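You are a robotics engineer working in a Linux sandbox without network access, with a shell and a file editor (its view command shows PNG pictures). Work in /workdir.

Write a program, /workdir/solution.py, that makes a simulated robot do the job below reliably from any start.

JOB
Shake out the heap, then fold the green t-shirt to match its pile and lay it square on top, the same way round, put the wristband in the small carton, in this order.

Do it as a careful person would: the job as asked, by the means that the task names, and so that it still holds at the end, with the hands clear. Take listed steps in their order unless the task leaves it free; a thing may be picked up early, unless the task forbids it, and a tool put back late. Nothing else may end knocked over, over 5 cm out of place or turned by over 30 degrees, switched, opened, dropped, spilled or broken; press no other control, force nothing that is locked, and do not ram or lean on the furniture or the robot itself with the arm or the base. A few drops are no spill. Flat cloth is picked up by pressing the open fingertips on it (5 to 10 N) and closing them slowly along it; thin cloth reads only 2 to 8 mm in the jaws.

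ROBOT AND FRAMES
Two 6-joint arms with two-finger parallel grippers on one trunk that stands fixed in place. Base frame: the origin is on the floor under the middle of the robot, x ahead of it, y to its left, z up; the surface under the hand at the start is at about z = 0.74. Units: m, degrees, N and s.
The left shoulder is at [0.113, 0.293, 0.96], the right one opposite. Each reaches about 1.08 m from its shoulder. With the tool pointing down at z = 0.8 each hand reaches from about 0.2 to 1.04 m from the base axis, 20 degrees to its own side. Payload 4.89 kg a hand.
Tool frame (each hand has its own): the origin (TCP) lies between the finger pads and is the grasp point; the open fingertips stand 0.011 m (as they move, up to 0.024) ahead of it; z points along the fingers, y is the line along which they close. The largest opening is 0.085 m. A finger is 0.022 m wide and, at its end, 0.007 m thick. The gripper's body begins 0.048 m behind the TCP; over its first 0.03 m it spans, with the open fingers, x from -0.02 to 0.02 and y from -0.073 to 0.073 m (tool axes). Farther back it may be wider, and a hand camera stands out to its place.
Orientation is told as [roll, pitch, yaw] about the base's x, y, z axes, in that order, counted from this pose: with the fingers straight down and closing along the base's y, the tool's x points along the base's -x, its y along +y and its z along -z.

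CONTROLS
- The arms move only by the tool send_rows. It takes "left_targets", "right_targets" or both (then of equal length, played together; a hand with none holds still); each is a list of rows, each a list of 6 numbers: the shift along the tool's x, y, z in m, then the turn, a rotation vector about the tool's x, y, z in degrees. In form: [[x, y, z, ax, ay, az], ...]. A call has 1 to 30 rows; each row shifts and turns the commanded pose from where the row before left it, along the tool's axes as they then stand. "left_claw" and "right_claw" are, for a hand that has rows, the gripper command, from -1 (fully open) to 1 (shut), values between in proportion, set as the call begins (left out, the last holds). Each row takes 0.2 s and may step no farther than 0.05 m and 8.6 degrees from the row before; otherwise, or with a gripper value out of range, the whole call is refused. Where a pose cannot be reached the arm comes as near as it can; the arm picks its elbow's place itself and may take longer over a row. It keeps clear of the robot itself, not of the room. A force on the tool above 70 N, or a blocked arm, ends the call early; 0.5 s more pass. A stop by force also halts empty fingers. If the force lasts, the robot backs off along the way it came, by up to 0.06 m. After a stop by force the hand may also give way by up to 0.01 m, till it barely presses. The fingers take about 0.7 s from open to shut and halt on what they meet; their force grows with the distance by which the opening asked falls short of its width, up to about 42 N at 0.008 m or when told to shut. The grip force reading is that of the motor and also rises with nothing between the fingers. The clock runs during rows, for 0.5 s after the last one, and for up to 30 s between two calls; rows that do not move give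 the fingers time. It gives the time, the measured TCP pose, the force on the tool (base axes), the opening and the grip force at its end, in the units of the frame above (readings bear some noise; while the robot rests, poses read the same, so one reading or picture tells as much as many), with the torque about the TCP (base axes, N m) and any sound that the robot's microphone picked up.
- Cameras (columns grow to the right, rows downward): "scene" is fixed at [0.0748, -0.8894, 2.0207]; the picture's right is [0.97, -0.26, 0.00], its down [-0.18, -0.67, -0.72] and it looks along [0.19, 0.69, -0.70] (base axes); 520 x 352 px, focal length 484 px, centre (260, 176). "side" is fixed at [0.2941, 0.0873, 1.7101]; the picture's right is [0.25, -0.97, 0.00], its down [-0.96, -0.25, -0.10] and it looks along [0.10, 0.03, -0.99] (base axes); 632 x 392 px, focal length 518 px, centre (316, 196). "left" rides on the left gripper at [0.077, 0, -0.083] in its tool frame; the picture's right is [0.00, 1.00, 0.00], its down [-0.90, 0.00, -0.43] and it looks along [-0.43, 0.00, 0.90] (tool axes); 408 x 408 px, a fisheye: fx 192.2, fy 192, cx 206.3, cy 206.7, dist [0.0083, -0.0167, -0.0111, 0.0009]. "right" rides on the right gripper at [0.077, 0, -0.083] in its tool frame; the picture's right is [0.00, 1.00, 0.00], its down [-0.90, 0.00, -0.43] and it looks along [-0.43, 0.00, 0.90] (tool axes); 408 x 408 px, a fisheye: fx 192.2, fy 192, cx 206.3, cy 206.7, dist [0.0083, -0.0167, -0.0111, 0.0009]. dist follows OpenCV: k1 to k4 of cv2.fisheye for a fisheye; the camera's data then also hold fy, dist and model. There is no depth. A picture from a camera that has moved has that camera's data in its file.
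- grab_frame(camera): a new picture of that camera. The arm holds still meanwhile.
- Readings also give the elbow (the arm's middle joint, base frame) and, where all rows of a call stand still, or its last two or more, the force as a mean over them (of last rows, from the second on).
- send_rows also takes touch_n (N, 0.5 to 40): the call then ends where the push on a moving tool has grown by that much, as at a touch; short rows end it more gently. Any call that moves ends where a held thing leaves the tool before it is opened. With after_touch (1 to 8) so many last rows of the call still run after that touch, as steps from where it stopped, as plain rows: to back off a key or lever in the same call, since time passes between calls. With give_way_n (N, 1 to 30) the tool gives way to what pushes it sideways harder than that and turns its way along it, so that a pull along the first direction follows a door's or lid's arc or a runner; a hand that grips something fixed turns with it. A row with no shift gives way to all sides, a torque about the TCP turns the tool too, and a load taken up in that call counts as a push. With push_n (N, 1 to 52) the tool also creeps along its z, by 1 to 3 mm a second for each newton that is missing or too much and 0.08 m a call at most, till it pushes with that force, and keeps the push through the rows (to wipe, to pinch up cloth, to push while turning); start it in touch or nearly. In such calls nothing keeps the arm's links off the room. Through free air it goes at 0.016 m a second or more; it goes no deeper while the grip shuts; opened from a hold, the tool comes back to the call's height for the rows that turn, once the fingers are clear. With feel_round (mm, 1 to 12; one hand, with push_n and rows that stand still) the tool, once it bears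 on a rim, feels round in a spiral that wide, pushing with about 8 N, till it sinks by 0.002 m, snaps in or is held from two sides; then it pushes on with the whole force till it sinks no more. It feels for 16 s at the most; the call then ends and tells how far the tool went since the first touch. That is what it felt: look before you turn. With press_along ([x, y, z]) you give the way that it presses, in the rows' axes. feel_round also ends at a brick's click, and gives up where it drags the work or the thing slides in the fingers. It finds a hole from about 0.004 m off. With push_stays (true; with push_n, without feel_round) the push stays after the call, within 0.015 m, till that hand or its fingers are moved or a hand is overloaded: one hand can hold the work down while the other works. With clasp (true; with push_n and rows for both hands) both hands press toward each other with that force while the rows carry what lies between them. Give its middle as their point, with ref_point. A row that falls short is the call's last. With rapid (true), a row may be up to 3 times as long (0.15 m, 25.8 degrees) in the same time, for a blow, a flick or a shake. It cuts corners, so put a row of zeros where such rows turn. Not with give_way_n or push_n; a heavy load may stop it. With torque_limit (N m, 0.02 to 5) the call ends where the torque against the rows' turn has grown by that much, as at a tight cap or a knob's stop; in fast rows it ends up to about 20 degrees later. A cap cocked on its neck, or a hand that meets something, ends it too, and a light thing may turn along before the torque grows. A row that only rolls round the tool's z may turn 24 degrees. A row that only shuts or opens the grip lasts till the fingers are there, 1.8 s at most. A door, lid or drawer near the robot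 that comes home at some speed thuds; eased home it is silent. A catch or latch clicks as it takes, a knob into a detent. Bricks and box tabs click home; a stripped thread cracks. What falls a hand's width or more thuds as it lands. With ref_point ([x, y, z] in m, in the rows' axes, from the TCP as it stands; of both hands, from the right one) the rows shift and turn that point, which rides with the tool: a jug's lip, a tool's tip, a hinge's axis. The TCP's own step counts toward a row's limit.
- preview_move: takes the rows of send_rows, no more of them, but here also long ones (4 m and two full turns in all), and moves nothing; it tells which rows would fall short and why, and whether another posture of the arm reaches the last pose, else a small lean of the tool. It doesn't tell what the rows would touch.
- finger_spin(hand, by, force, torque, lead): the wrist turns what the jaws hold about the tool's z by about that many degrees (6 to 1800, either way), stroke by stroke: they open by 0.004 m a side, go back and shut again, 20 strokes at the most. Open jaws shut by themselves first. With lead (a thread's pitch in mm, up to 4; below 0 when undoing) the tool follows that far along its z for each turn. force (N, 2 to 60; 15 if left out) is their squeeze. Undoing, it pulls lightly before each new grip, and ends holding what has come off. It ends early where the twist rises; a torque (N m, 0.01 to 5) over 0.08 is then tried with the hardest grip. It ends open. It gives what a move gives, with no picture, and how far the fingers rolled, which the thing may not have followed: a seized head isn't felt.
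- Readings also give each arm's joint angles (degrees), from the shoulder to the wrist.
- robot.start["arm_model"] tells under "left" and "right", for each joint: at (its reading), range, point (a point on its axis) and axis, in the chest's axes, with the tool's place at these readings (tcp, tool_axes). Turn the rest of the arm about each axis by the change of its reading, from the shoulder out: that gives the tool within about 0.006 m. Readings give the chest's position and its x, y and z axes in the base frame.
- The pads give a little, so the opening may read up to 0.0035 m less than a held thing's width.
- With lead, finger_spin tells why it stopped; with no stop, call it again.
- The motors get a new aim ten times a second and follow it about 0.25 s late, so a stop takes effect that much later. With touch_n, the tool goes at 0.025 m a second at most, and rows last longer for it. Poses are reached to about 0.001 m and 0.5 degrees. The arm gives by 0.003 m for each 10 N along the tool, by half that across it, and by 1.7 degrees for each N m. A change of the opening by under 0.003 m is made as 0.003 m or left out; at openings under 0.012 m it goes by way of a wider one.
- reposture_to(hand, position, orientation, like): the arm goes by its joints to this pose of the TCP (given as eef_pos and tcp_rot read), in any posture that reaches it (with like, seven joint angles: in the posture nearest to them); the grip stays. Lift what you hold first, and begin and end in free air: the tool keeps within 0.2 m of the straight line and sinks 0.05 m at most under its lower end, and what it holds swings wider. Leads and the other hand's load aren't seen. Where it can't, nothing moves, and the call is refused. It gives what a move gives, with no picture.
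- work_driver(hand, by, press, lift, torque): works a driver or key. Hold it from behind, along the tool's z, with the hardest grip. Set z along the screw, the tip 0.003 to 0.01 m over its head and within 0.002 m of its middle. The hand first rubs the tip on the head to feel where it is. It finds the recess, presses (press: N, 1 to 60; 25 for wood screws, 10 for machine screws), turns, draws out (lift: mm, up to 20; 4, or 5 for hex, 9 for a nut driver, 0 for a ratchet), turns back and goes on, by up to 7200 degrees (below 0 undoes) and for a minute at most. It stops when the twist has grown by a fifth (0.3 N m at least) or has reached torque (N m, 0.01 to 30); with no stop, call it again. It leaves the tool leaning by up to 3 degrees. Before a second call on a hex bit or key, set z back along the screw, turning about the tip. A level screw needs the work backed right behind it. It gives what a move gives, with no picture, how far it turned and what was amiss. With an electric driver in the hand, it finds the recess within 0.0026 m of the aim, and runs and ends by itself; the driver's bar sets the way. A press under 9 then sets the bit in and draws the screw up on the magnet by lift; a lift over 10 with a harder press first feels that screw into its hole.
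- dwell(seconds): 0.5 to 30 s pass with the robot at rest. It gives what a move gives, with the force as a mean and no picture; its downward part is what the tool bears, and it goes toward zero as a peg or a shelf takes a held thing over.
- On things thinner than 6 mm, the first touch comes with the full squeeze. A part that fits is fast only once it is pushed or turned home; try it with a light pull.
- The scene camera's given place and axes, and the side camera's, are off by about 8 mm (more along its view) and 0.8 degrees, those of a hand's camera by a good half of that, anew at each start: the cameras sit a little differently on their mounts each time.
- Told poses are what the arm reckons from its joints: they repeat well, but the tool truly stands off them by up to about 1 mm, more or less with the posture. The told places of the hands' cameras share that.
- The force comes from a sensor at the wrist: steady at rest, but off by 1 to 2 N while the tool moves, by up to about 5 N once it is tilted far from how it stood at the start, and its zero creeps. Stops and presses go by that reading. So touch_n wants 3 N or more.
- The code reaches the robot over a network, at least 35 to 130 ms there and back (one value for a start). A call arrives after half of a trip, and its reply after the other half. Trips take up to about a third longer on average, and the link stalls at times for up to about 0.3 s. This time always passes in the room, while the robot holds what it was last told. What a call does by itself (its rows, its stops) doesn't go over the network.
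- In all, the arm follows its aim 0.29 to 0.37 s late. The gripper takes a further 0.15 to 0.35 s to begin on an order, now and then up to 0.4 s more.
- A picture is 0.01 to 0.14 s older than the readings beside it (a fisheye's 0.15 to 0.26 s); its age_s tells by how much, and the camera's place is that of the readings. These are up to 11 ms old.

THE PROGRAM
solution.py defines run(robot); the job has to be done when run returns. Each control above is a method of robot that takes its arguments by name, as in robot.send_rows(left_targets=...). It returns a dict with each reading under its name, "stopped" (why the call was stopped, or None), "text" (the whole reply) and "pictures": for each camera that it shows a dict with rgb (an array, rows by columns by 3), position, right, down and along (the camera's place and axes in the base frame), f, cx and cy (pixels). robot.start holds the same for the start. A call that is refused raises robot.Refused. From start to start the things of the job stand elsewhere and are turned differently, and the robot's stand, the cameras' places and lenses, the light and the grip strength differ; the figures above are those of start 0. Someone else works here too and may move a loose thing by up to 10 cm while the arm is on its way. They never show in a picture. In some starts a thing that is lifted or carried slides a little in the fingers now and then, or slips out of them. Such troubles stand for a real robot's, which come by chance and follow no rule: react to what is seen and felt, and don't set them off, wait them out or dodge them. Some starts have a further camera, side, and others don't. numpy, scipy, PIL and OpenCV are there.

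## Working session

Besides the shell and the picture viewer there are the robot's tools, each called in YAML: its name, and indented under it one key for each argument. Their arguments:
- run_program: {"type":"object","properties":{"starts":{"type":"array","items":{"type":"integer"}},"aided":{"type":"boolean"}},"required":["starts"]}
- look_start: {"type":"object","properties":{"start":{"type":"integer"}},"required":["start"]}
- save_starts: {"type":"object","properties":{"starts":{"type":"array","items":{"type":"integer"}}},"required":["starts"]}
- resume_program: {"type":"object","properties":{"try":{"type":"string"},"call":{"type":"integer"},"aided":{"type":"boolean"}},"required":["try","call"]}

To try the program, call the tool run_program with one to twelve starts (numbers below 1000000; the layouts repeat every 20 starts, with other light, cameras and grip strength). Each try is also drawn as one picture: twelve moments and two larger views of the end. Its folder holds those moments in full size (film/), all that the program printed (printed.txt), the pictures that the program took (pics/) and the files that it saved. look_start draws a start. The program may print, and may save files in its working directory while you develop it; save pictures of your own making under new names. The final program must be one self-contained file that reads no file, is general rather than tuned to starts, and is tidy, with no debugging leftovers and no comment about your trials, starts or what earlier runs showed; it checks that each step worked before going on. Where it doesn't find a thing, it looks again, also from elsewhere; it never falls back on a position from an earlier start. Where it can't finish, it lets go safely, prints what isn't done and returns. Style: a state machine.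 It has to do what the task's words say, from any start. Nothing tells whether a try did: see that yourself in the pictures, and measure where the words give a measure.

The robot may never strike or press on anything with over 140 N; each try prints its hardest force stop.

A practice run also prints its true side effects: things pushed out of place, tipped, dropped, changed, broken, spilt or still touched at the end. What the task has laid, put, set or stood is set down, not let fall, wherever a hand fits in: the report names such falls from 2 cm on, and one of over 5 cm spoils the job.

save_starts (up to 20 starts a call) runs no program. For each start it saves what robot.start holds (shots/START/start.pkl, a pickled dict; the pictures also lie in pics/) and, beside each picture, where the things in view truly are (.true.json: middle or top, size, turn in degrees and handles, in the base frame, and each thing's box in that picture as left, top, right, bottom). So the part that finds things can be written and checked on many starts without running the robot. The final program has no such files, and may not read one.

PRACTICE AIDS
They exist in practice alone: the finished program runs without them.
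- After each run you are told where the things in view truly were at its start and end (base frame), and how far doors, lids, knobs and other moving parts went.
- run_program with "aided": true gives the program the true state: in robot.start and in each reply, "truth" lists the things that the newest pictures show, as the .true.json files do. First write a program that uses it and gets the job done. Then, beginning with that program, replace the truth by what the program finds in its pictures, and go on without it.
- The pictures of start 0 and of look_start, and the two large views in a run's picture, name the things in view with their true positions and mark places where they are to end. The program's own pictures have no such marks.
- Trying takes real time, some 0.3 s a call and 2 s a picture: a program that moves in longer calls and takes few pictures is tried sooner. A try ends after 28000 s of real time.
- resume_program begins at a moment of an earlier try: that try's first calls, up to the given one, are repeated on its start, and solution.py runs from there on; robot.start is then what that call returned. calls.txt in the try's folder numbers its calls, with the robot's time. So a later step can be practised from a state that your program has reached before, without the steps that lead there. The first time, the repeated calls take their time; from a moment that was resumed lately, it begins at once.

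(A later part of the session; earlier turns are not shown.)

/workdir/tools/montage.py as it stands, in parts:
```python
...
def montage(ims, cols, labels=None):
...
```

View /workdir/tmp/side.png

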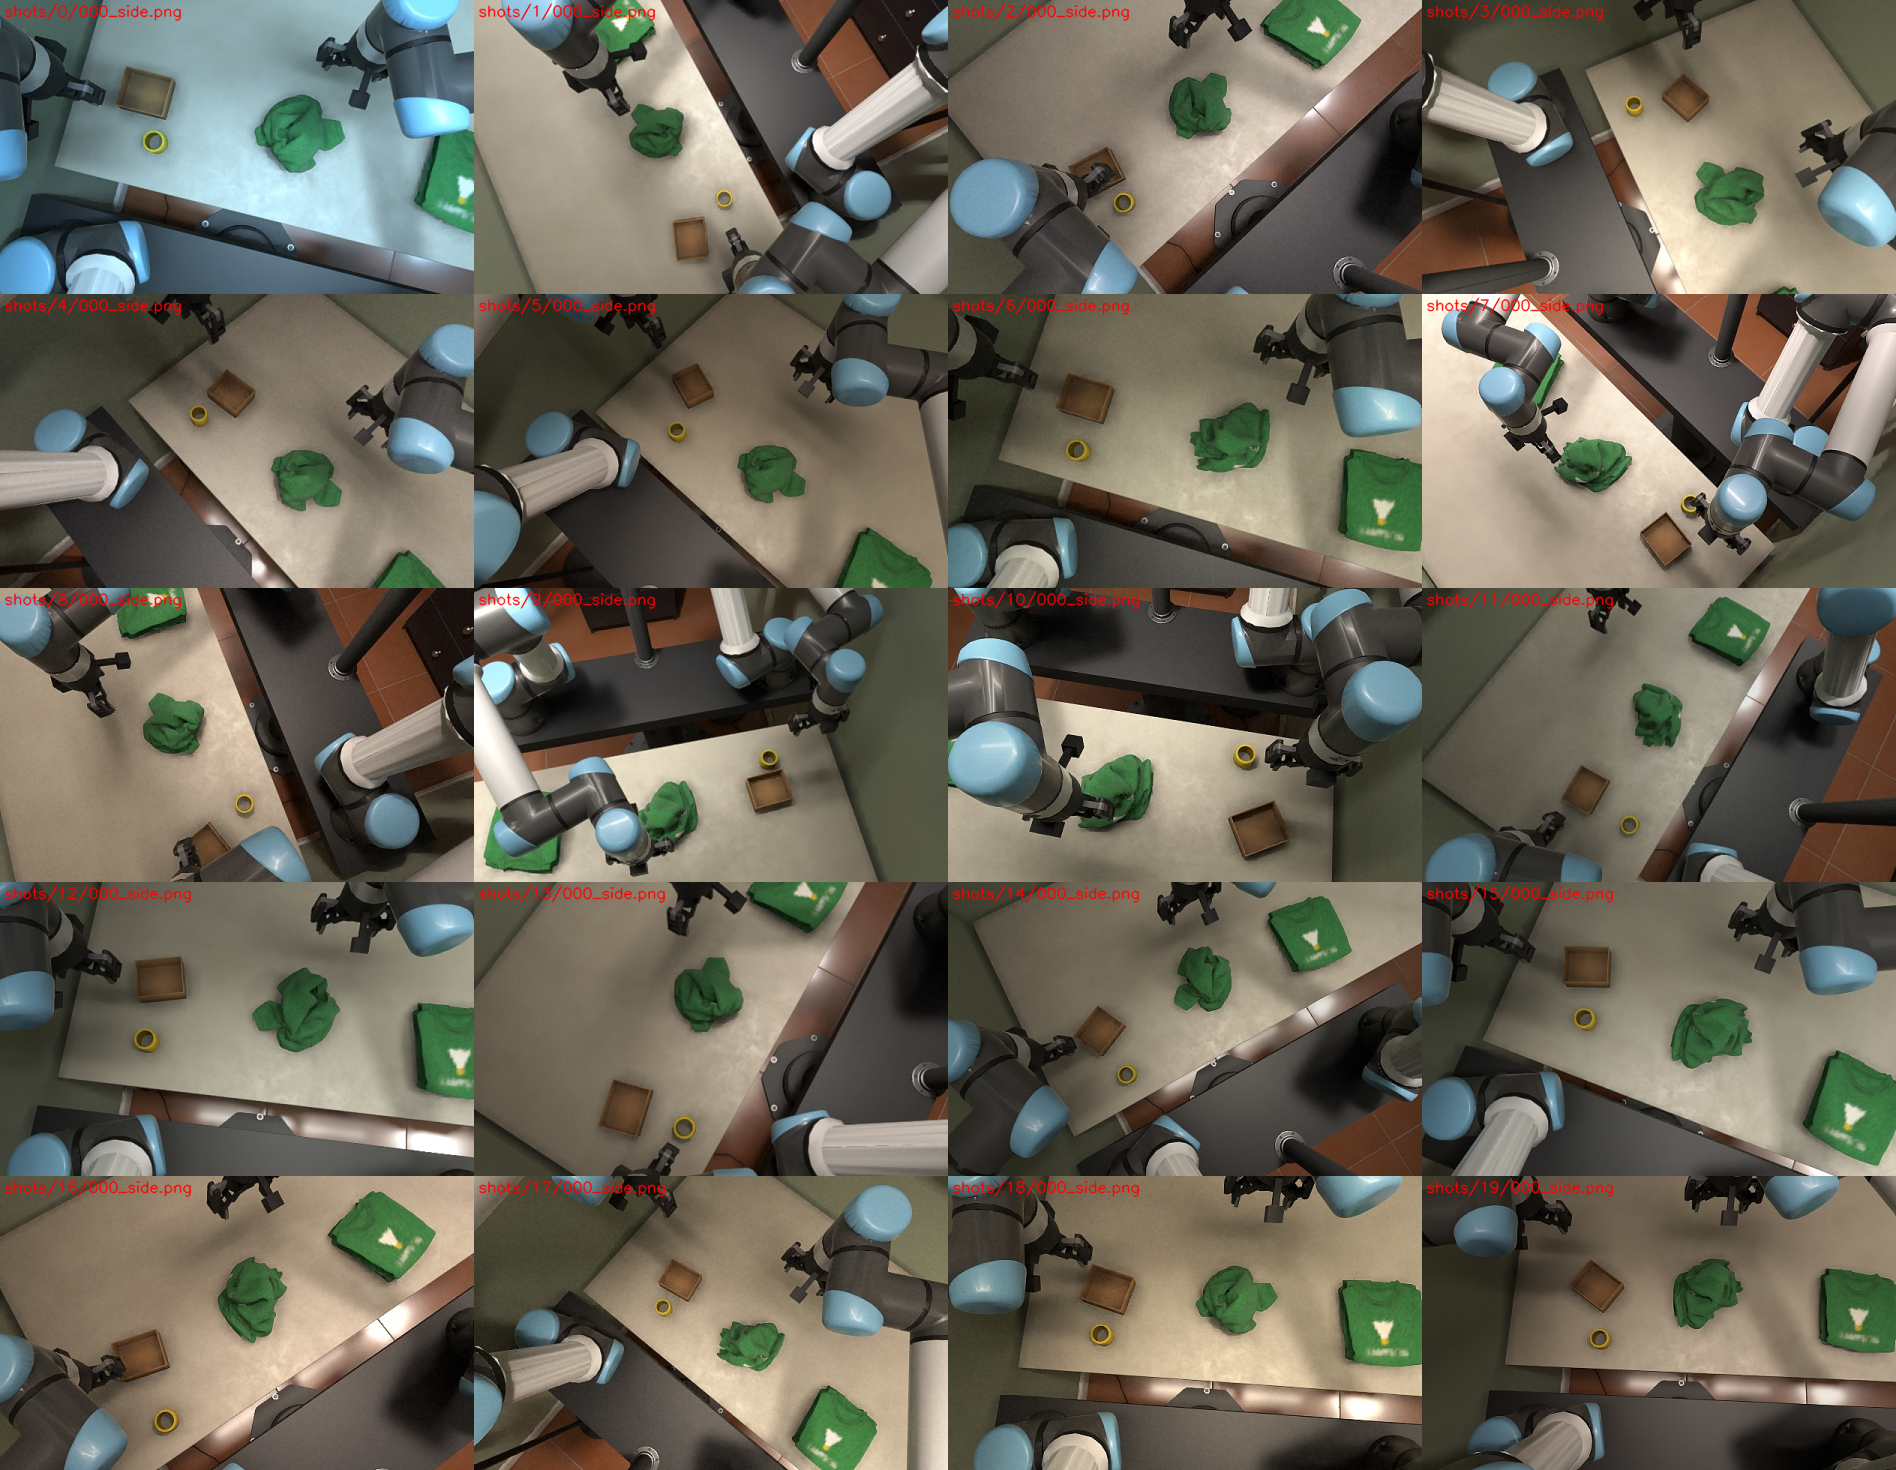

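View /workdir/tmp/scene.png

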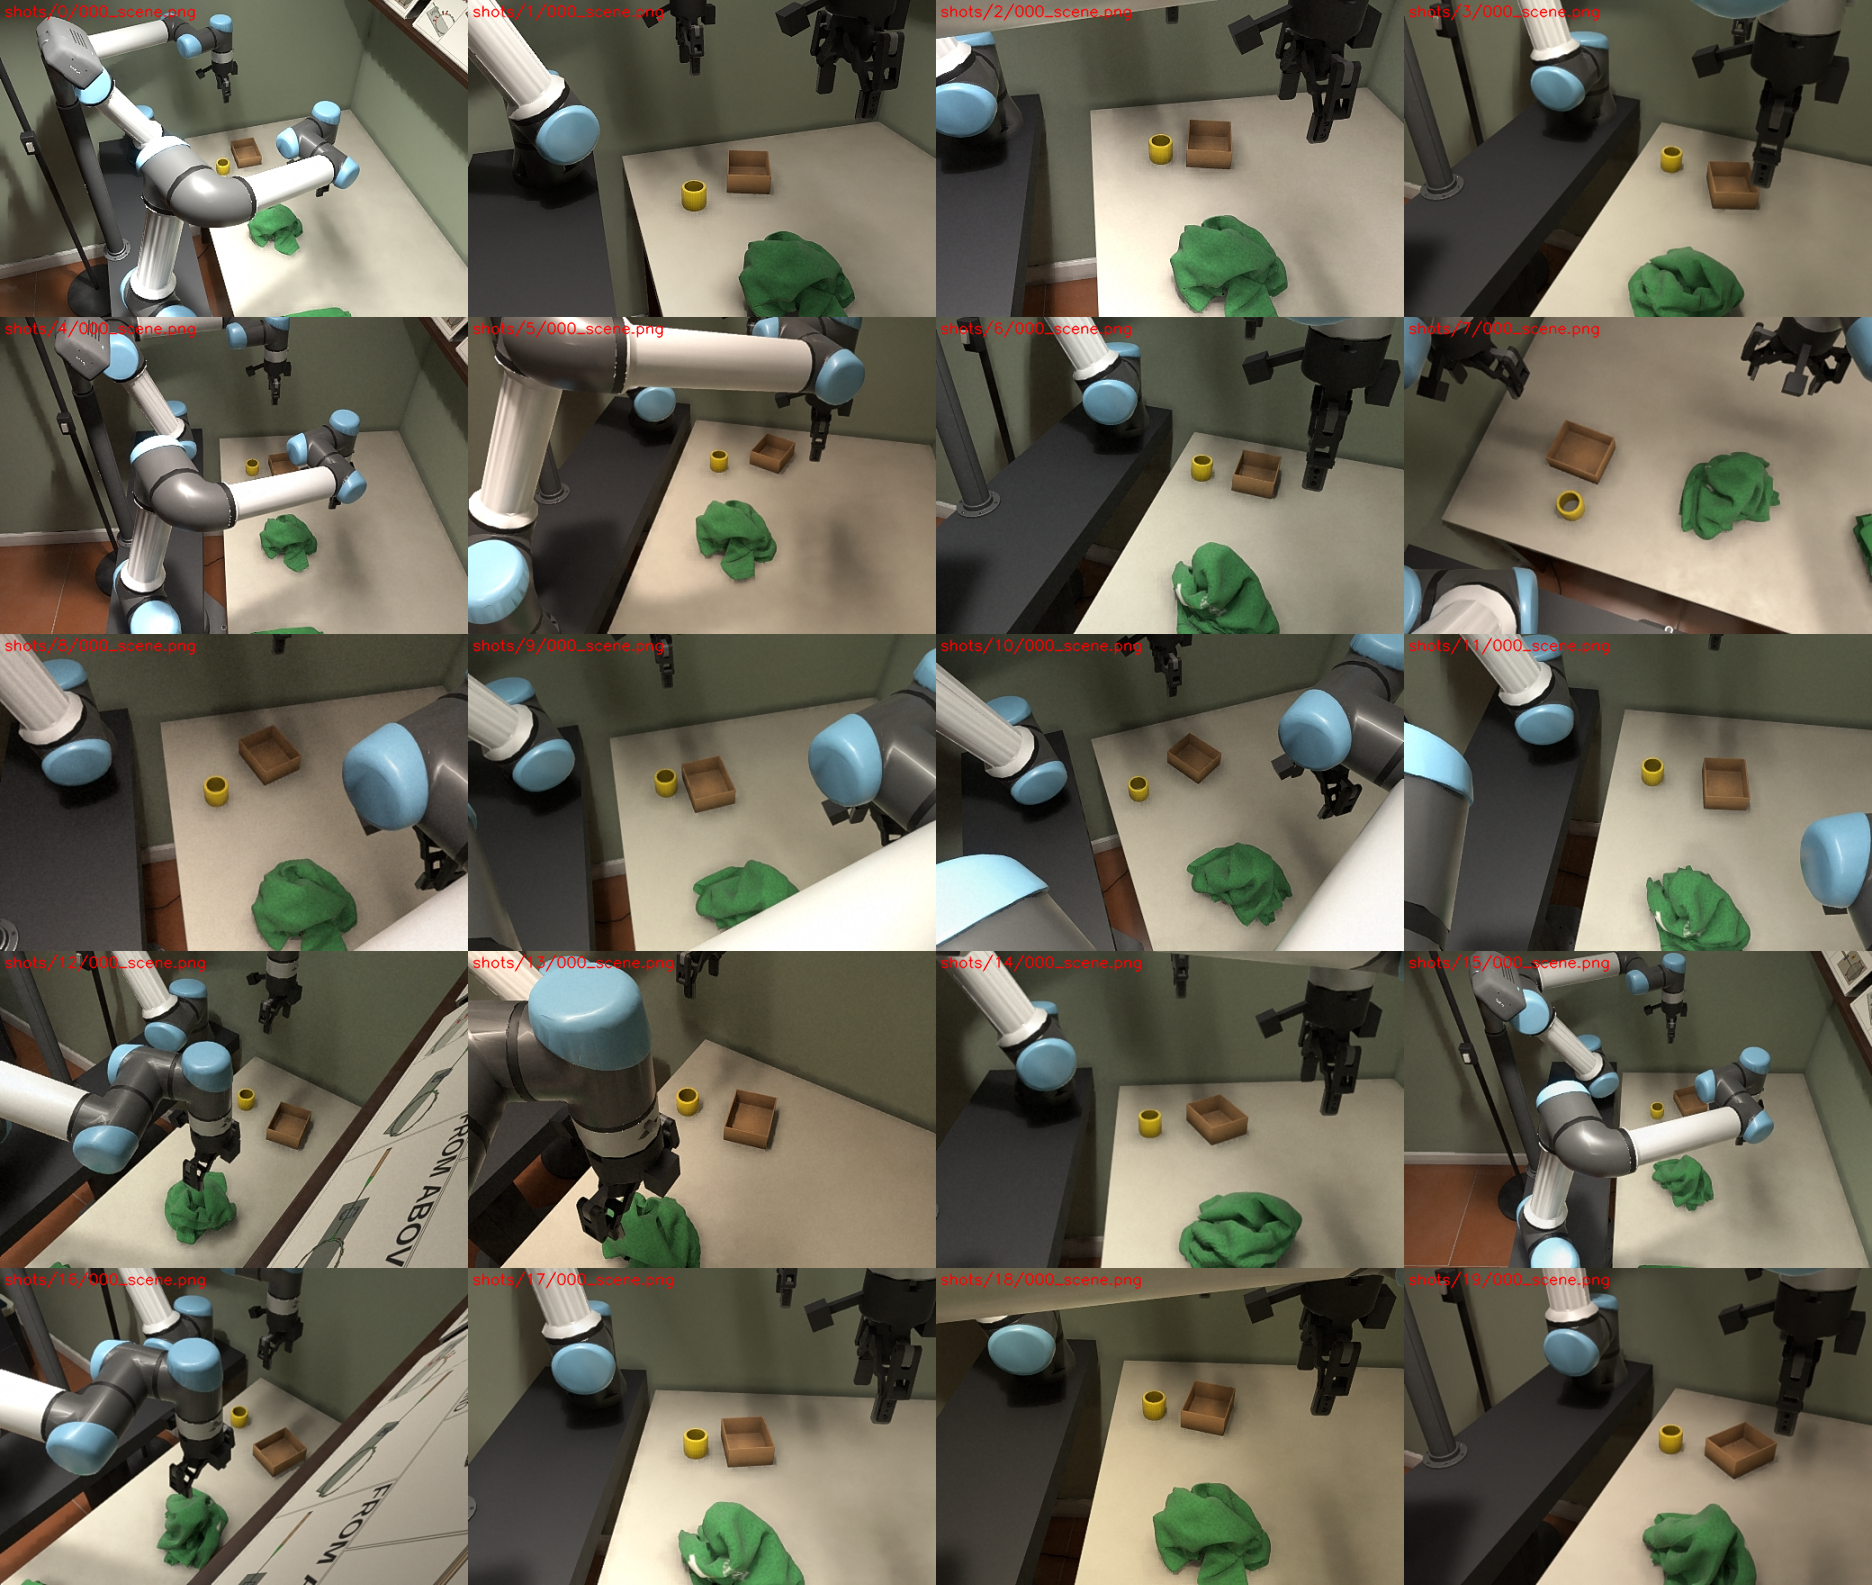

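View /workdir/tmp/right.png

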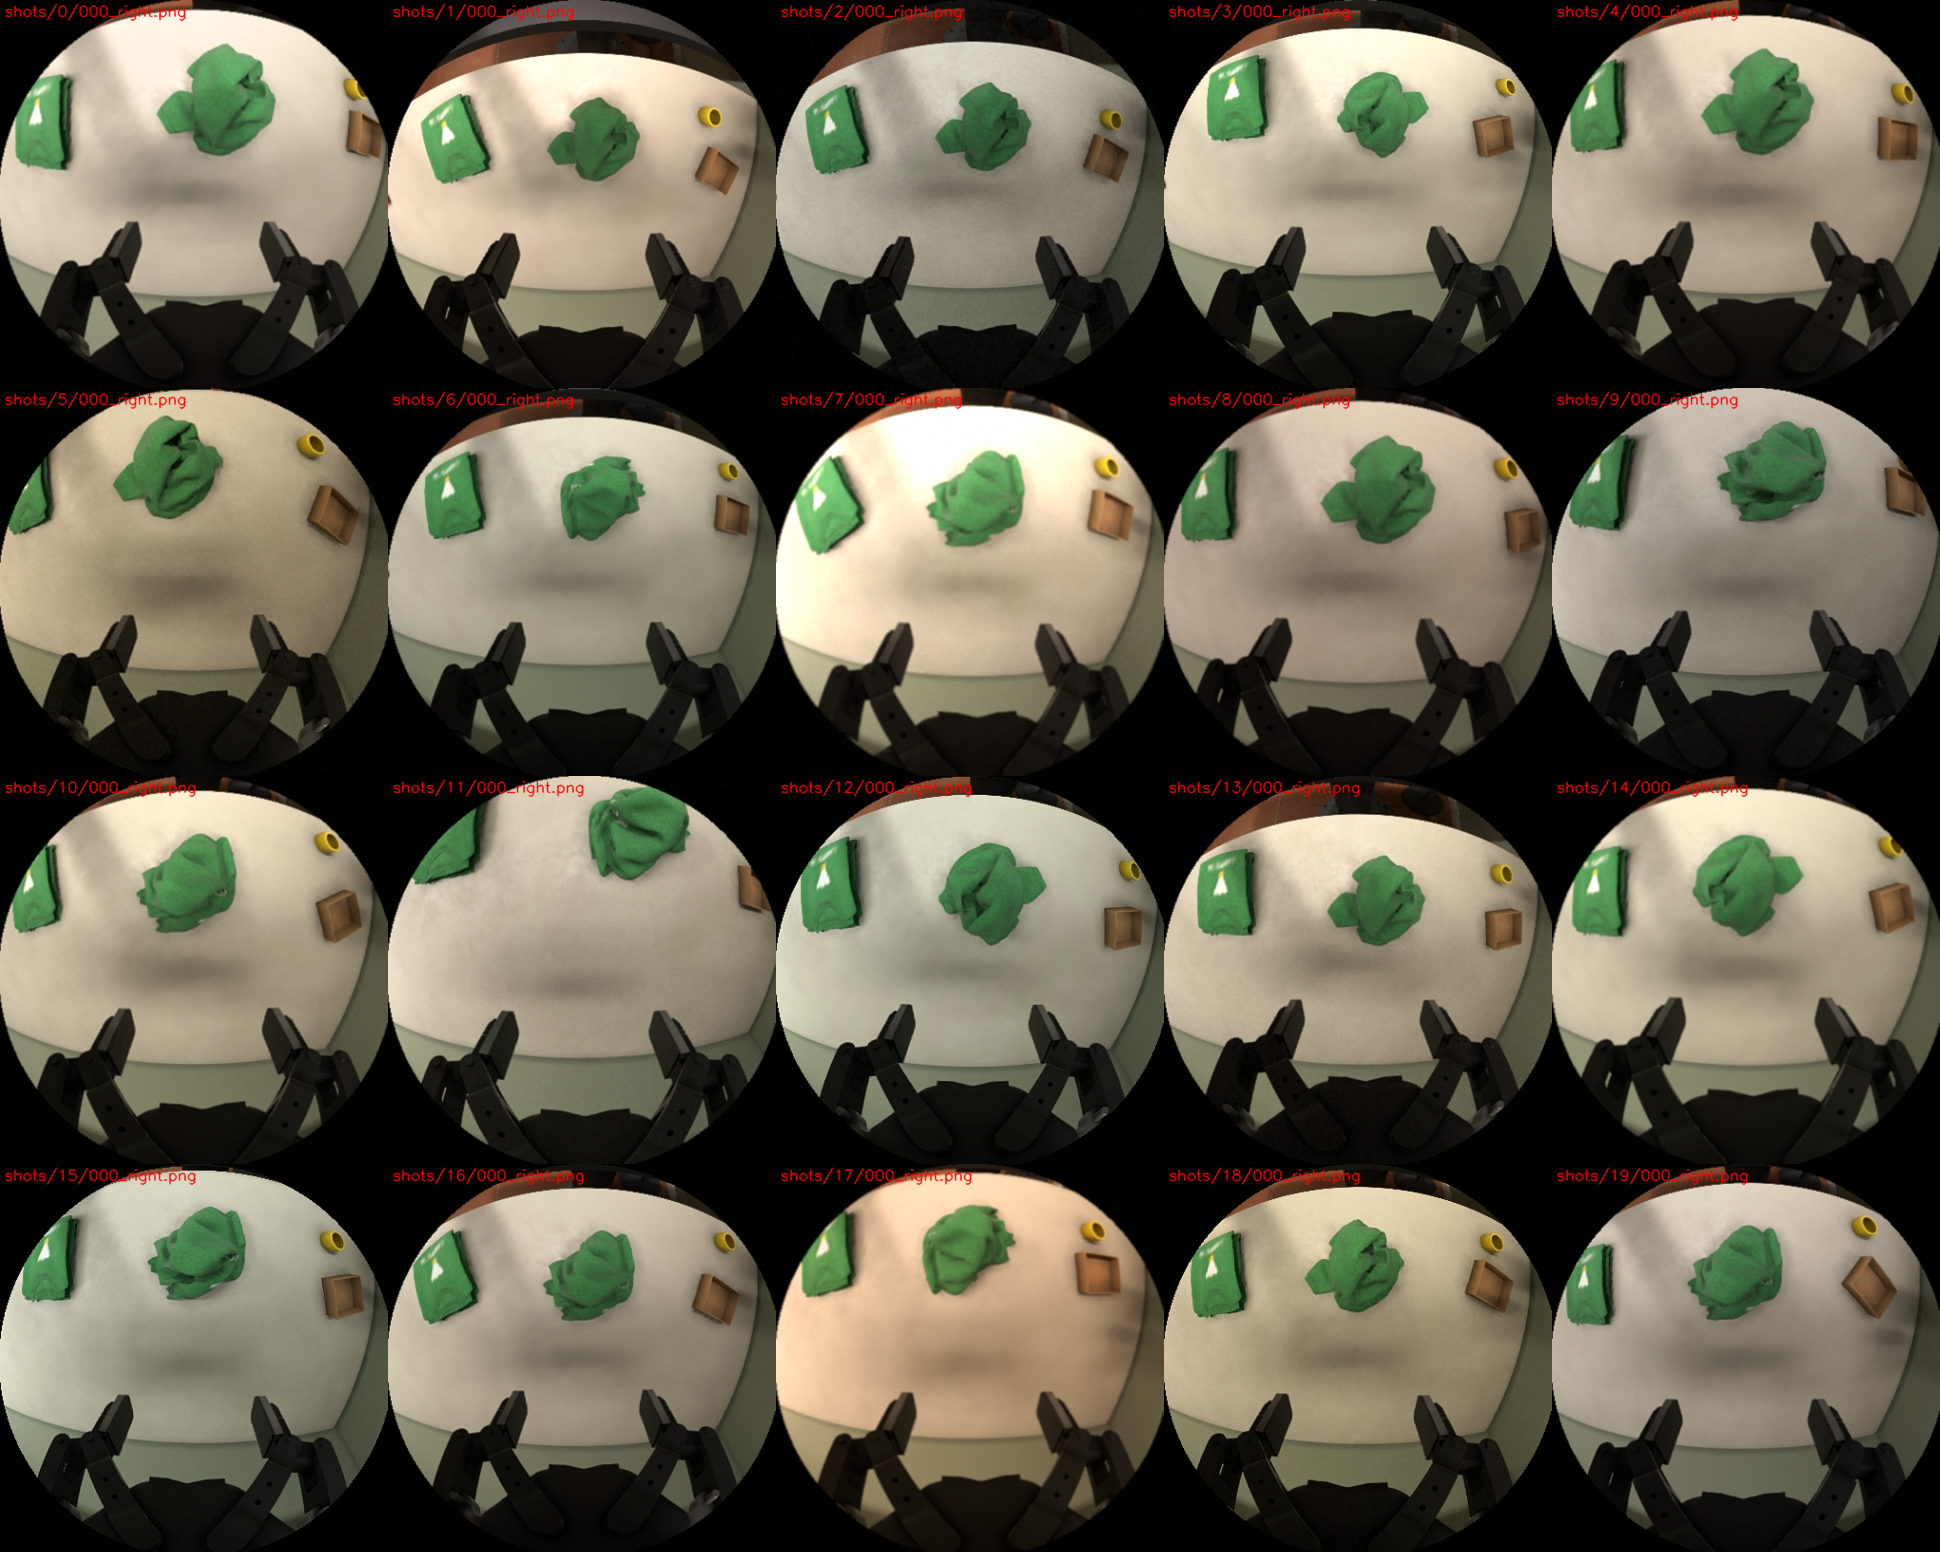

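```bash
cd /workdir; cat > tools/cam.py <<'E'
import numpy as np, cv2, json, pickle
def load(png):
    c=json.load(open(png[:-4]+'.json')); c['rgb']=cv2.imread(png)[:,:,::-1].copy(); return c
def project(c,P):
    d=np.asarray(P,float)-np.asarray(c['position'])
    x=d@np.asarray(c['right']); y=d@np.asarray(c['down']); z=d@np.asarray(c['along'])
    if c.get('model')=='fisheye':
        r=np.hypot(x,y)+1e-12; t=np.arctan2(r,z); k=c['dist']; t2=t*t
        td=t*(1+t2*(k[0]+t2*(k[1]+t2*(k[2]+t2*k[3]))))
        ok=t<1.25
        return c['cx']+c['f']*td*x/r, c['cy']+c['fy']*td*y/r, ok
    return c['cx']+c['f']*x/z, c['cy']+c['f']*y/z, z>0
def ortho(c,z=0.74,x0=0.1,x1=1.15,y0=-0.9,y1=0.7,res=0.002,grid=True):
    xs=np.arange(x1,x0,-res); ys=np.arange(y1,y0,-res)
    X,Y=np.meshgrid(xs,ys,indexing='ij')
    u,v,ok=project(c,np.stack([X,Y,np.full_like(X,z)],-1))
    u[~ok]=-10
    im=cv2.remap(np.ascontiguousarray(c['rgb'][:,:,::-1]),u.astype('f4'),v.astype('f4'),cv2.INTER_CUBIC)
    if grid:
        for x in np.arange(np.ceil(x0*10),x1*10)/10:
            r=int(round((x1-x)/res)); im[r:r+1,::4]=(255,0,0); cv2.putText(im,'%.1f'%x,(0,r),0,0.4,(0,0,255),1)
        for y in np.arange(np.ceil(y0*10),y1*10)/10:
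            r=int(round((y1-y)/res)); im[::4,r:r+1]=(255,0,0); cv2.putText(im,'%.1f'%y,(r,10),0,0.4,(0,0,255),1)
    return im
E
python3 - <<'E'
import sys; sys.path.insert(0,'tools')
from cam import *; from montage import montage
ims=[ortho(load(f'shots/{s}/pics/000_{c}.png')) for s,c in [(3,'right'),(3,'left'),(13,'right'),(14,'side')]]
cv2.imwrite('tmp/o.png',montage(ims,2))
for s in range(20):
    d=pickle.load(open(f'shots/{s}/start.pkl','rb'))
    print(s,[(k,np.round(d['pictures'][k]['position'],2).tolist(),round(d['pictures'][k]['f'])) for k in('scene','side')], [(round(d['pictures'][k]['f']),d['pictures'][k]['rgb'].shape[0]) for k in ('left','right')])
E
```

```text
0 [('scene', [0.07, -0.89, 2.02], 484), ('side', [0.29, 0.09, 1.71], 518)] [(192, 408), (192, 408)]
1 [('scene', [0.16, -0.5, 1.31], 484), ('side', [0.38, 0.23, 1.71], 377)] [(192, 408), (192, 408)]
2 [('scene', [0.33, -0.46, 1.38], 484), ('side', [0.33, 0.19, 1.69], 438)] [(192, 408), (192, 408)]
3 [('scene', [0.55, -0.5, 1.38], 462), ('side', [0.23, -0.07, 1.7], 418)] [(192, 408), (192, 408)]
4 [('scene', [0.23, -0.9, 2.04], 484), ('side', [0.17, -0.04, 1.66], 418)] [(192, 408), (192, 408)]
5 [('scene', [0.48, -0.78, 1.55], 484), ('side', [0.13, -0.03, 1.67], 401)] [(192, 408), (192, 408)]
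6 [('scene', [0.51, -0.5, 1.37], 466), ('side', [0.3, 0.04, 1.73], 498)] [(192, 408), (192, 408)]
7 [('scene', [0.1, 0.05, 1.64], 484), ('side', [0.6, 0.4, 1.97], 538)] [(192, 408), (192, 408)]
8 [('scene', [0.28, -0.32, 1.55], 484), ('side', [0.36, 0.26, 1.71], 423)] [(192, 408), (192, 408)]
9 [('scene', [0.3, -0.35, 1.53], 469), ('side', [0.78, 0.05, 1.98], 538)] [(192, 408), (192, 408)]
10 [('scene', [0.2, -0.28, 1.58], 410), ('side', [0.63, 0.19, 1.66], 465)] [(192, 408), (192, 408)]
11 [('scene', [0.39, -0.38, 1.6], 484), ('side', [0.28, 0.24, 1.76], 417)] [(192, 408), (192, 408)]
12 [('scene', [0.88, -0.44, 1.76], 484), ('side', [0.17, 0.1, 1.7], 516)] [(192, 408), (192, 408)]
13 [('scene', [0.74, -0.11, 1.54], 461), ('side', [0.34, 0.35, 1.71], 494)] [(192, 408), (192, 408)]
14 [('scene', [0.32, -0.53, 1.35], 484), ('side', [0.23, 0.17, 1.71], 404)] [(192, 408), (192, 408)]
15 [('scene', [0.28, -0.86, 2.08], 484), ('side', [0.24, 0.06, 1.7], 479)] [(192, 408), (192, 408)]
16 [('scene', [0.92, -0.36, 1.75], 484), ('side', [0.22, 0.2, 1.7], 484)] [(192, 408), (192, 408)]
17 [('scene', [0.38, -0.51, 1.36], 484), ('side', [0.26, 0.03, 1.7], 361)] [(192, 408), (192, 408)]
18 [('scene', [0.4, -0.46, 1.4], 484), ('side', [0.2, 0.1, 1.69], 464)] [(192, 408), (192, 408)]
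19 [('scene', [0.56, -0.47, 1.34], 473), ('side', [0.19, 0.1, 1.69], 439)] [(192, 408), (192, 408)]
```

View /workdir/tmp/o.png

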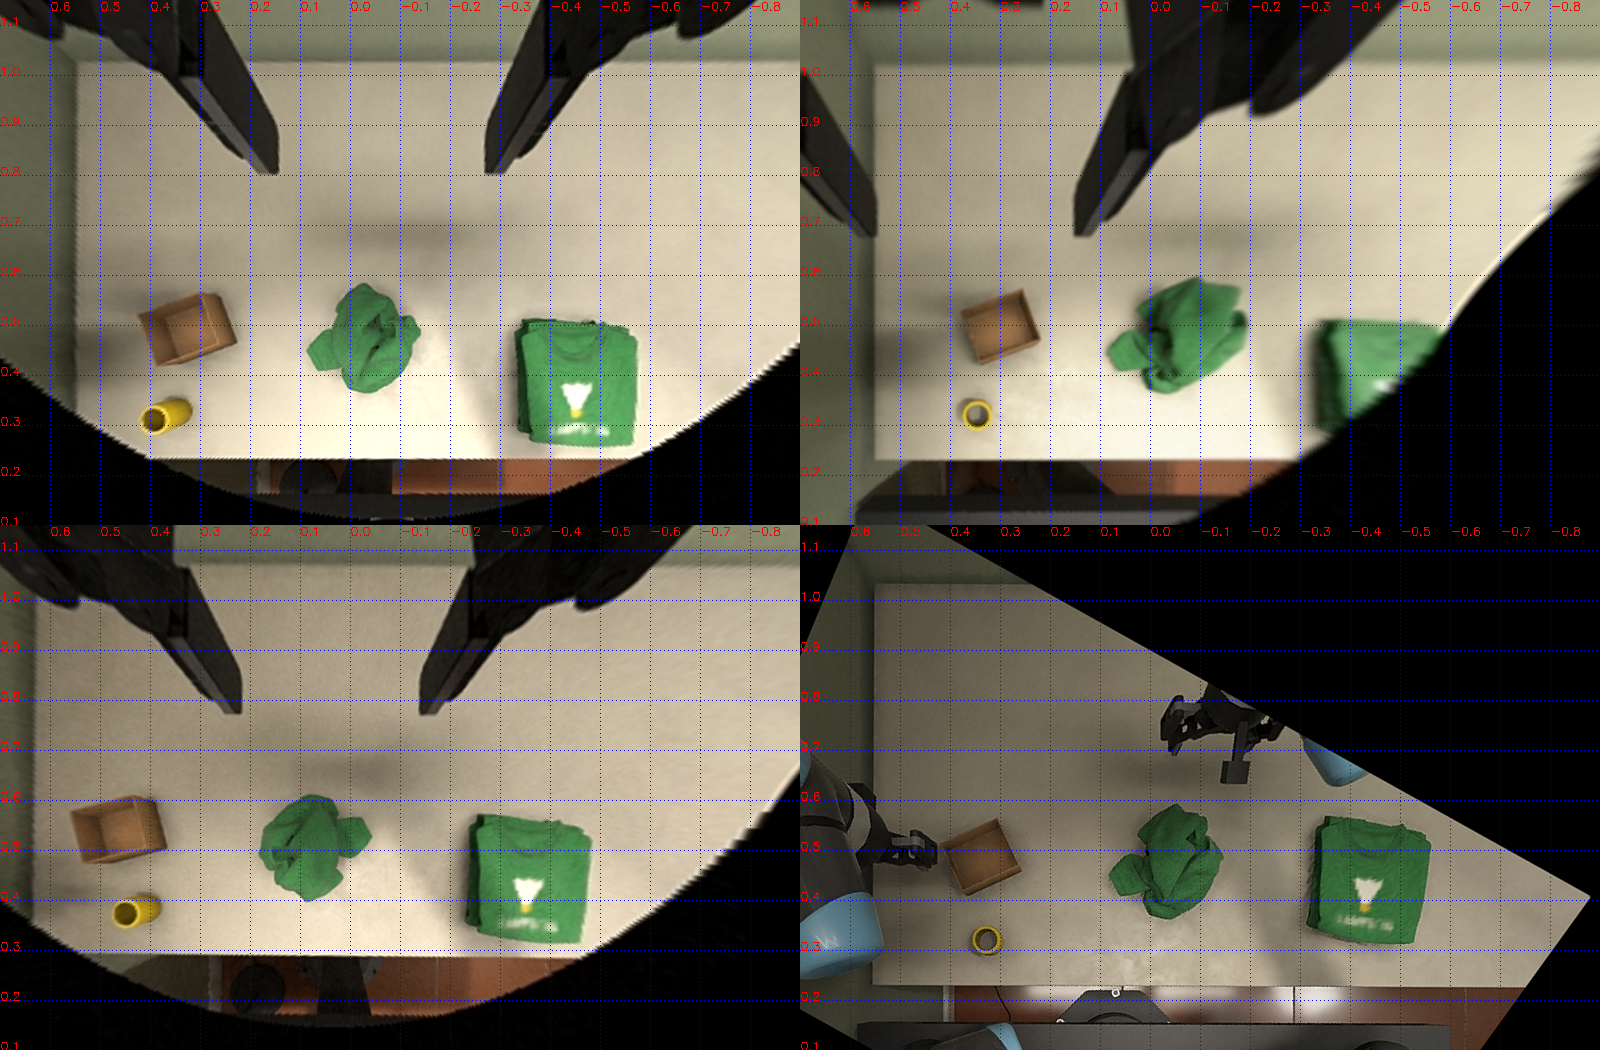

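```bash
cd /workdir; mkdir -p dev; cat > dev/lib0.py <<'E'
import time, pickle
import numpy as np, cv2
from scipy.spatial.transform import Rotation as Rot, Slerp
R0=np.diag([-1.,1.,-1.])
def rpy(r=0,p=0,y=0): return Rot.from_euler('xyz',[r,p,y],degrees=True).as_matrix()@R0
def to_rpy(R): return Rot.from_matrix(R@R0).as_euler('xyz',degrees=True)
HANDS=('left','right')
class Bot:
    def __init__(s,robot):
        s.r=robot; s.last=robot.start; s.t0=time.time(); s.n=0
    def pos(s,h): return np.array(s.last[h+'_eef_pos'],float)
    def rot(s,h): return rpy(*s.last[h+'_tcp_rot'])
    def width(s,h): return s.last[h+'_gripper_width']
    def force(s,h): return np.array(s.last[h+'_contact_force'])
    def log(s,tag=''):
        l=s.last
        print('%s t=%.1f real=%.0f'%(tag,l['time_s'],time.time()-s.t0),*[(h[0],l[h+'_eef_pos'],l[h+'_tcp_rot'],l[h+'_gripper_width'],l[h+'_contact_force']) for h in HANDS],l['stopped'],flush=True)
    def truth(s):
        for t in s.last.get('truth',[]) or []:
            if 'shirt' in t['name']: print('   truth',t)
    def send(s,**k):
        s.last=s.r.send_rows(**k); return s.last
    def follow(s,paths,claws=None,**opt):
        """paths: hand -> list of (p,R), equal length"""
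        rows={}
        for h,path in paths.items():
            p,R=s.pos(h),s.rot(h); out=[]
            for q,Q in path:
                out.append([*(R.T@(q-p)),*Rot.from_matrix(R.T@Q).as_rotvec(degrees=True)]); p,R=q,Q
            rows[h]=[[float(v) for v in r] for r in out]
        n=len(next(iter(rows.values())))
        for i in range(0,n,30):
            k={h+'_targets':r[i:i+30] for h,r in rows.items()}
            if claws: k.update({h+'_claw':c for h,c in claws.items()})
            s.send(**k,**opt)
            if s.last['stopped']: break
        return s.last
    def via(s,goals,step=0.048,turn=8.3,claws=None,**opt):
        """goals: list of dict hand->(p,R or None); a waypoint may have key 'step'"""
        hs=[h for h in HANDS if any(h in g for g in goals)]
        cur={h:(s.pos(h),s.rot(h)) for h in hs}; paths={h:[] for h in hs}
        for g in goals:
            st=g.get('step',step)
            tgt={}
            for h in hs:
                p,R=g.get(h,(None,None))
                tgt[h]=(cur[h][0] if p is None else np.array(p,float),cur[h][1] if R is None else R)
            n=g.get('n',1)
            for h in hs:
                n=max(n,np.linalg.norm(tgt[h][0]-cur[h][0])/st,np.degrees(Rot.from_matrix(cur[h][1].T@tgt[h][1]).magnitude())/turn)
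            n=int(np.ceil(n))
            for h in hs:
                rv=Rot.from_matrix(cur[h][1].T@tgt[h][1]).as_rotvec()
                for i in range(1,n+1):
                    paths[h].append((cur[h][0]+(tgt[h][0]-cur[h][0])*i/n,cur[h][1]@Rot.from_rotvec(rv*i/n).as_matrix()))
            cur=tgt
        return s.follow(paths,claws,**opt)
    def go(s,claws=None,step=0.048,opt={},**g): return s.via([g],step=step,claws=claws,**opt)
    def claw(s,n=1,opt={},**c):
        k={}
        for h,v in c.items(): k[h+'_targets']=[[0]*6]*n; k[h+'_claw']=v
        return s.send(**k,**opt)
    def pic(s,cam):
        r=s.r.grab_frame(camera=cam)
        for t in r.get('truth',[]) or []:
            if 'shirt' in t['name']: print('   truth',t)
        return r['pictures'][cam]
E
cat > dev/e1.py <<'E'
def run(robot):
    b=Bot(robot)
    b.go(right=([0.42,-0.42,0.97],rpy(0,15,0)),left=([0.4,0.25,1.2],rpy(0,-50,0))); b.log('look')
    print(b.last['text']); print(list(b.last), list(b.last['pictures']))
    b.pic('right'); b.log(); b.pic('left'); b.log()
    b.via([dict(right=([0.45,-0.02,0.97],rpy()),left=([0.45,0.36,1.1],rpy(-50,0,0)))]); b.log('over')
    b.go(right=([0.45,-0.02,0.79],None)); b.log('down')
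    b.claw(right=1); b.log('shut')
    b.go(right=([0.45,-0.05,1.35],None)); b.log('up')
    for c in ('left','right','scene','side'): b.pic(c)
    b.log()
    b.last=robot.dwell(seconds=5); b.log('dwell')
    print(b.last['text'])
E
cat dev/lib0.py dev/e1.py > solution.py
```

```text
(no output)
```

run_program:
  starts: [0]
  aided: true

```text
start 0: the program ran to its end; ended at 19 s after 12 calls; force stops 0; side effects: club tee is still touched; picture: runs/002_start0/film.png
truly, at the start (base frame, m): green t-shirt middle [0.455, -0.018, 0.777], its own corners (two of the hem, then the upper outer ends) [[0.443, 0.05, 0.742], [0.473, 0.005, 0.742], [0.465, -0.129, 0.741], [0.392, -0.004, 0.745]], the middle of its top edge [0.448, -0.052, 0.797], 16% lying open; wristband middle [0.353, 0.311, 0.765], turned -90.0 degrees; band carton top [0.466, 0.366, 0.744], turned -90.0 degrees; small carton middle [0.466, 0.366, 0.765], turned -90.0 degrees
truly, at the end (base frame, m): green t-shirt middle [0.448, -0.048, 1.269], its own corners (two of the hem, then the upper outer ends) [[0.407, -0.058, 1.081], [0.455, -0.052, 1.123], [0.446, -0.092, 1.247], [0.408, -0.058, 1.253]], the middle of its top edge [0.45, -0.054, 1.356], 11% lying open; wristband middle [0.353, 0.311, 0.765], turned -90.0 degrees; band carton top [0.466, 0.366, 0.744], turned -90.0 degrees; small carton middle [0.466, 0.366, 0.765], turned -90.0 degrees
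ers': [[0.407, -0.057, 1.081], [0.454, -0.051, 1.123], [0.446, -0.092, 1.247], [0.408, -0.057, 1.253]], 'lies_open': 0.11, 'neck': [0.45, -0.054, 1.356]}
   truth {'name': 'green t-shirt', 'centre': [0.448, -0.048, 1.269], 'corners': [[0.37, -0.022, 1.313], [0.4, -0.123, 1.305], [0.52, -0.088, 1.125], [0.491, 0.019, 1.209]], 'top_z': 1.387, 'own_corners': [[0.408, -0.058, 1.081], [0.455, -0.052, 1.123], [0.446, -0.092, 1.247], [0.408, -0.057, 1.253]], 'lies_open': 0.11, 'neck': [0.45, -0.054, 1.356]}
   truth {'name': 'green t-shirt', 'centre': [0.448, -0.048, 1.269], 'corners': [[0.37, -0.022, 1.313], [0.401, -0.123, 1.305], [0.52, -0.09, 1.125], [0.491, 0.018, 1.209]], 'top_z': 1.387, 'own_corners': [[0.407, -0.058, 1.081], [0.456, -0.053, 1.124], [0.446, -0.092, 1.247], [0.408, -0.058, 1.253]], 'lies_open': 0.11, 'neck': [0.45, -0.054, 1.356]}
   truth {'name': 'green t-shirt', 'centre': [0.448, -0.048, 1.269], 'corners': [[0.37, -0.022, 1.313], [0.4, -0.123, 1.305], [0.519, -0.091, 1.125], [0.491, 0.018, 1.208]], 'top_z': 1.387, 'own_corners': [[0.406, -0.059, 1.081], [0.455, -0.054, 1.124], [0.446, -0.092, 1.247], [0.408, -0.058, 1.253]], 'lies_open': 0.11, 'neck': [0.45, -0.054, 1.356]}
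 t=12.8 real=86 ('l', [0.4217, 0.3333, 1.1181], [-29.2, -12.0, 2.7], 0.0851, [0.3, 1.4, 0.5]) ('r', [0.4506, -0.0487, 1.3504], [0.0, 3.8, -0.1], 0.0143, [0.6, -1.0, -1.5]) None
dwell t=18.8 real=141 ('l', [0.4217, 0.3333, 1.1181], [-29.2, -12.0, 2.7], 0.0851, [0.2, 1.5, 0.3]) ('r', [0.4506, -0.0487, 1.3504], [0.0, 3.8, -0.1], 0.0143, [0.7, -1.0, -1.3]) None
time_s: 18.8
left_eef_pos: [0.4217, 0.3333, 1.1181]
left_tcp_rot: [-29.2, -12.0, 2.7]
left_contact_force: [0.2, 1.5, 0.3]
left_mean force: [0.24, 1.5, 0.45]
left_wrist_torque: [-0.17, -0.01, -0.08]
left_gripper_width: 0.0851
left_gripper_force: 0.0
left_joint angles: [-30.9, -29.4, 0.0, 119.1, 85.0, 58.9, -32.6]
left_elbow: [-0.115, 0.3069, 1.3298]
right_eef_pos: [0.4506, -0.0487, 1.3504]
right_tcp_rot: [0.0, 3.8, -0.1]
right_contact_force: [0.7, -1.0, -1.3]
right_mean force: [0.76, -0.88, -1.26]
right_wrist_torque: [0.11, 0.12, -0.04]
right_gripper_width: 0.0143
right_gripper_force: 41.8
right_joint angles: [28.5, 15.9, 0.0, 38.4, 51.0, 88.2, 28.5]
right_elbow: [0.1588, -0.3581, 1.369]
the left forearm leant on something, up to 29 N
chest position: [0.0004, -0.0011, 0.9601]
chest axes: [[1.0, 0.0, -0.0005], [0.0, 1.0, 0.001], [0.0005, -0.001, 1.0]]
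hardest press of base, trunk or arm so far: 110 N
stops so far: 2
```

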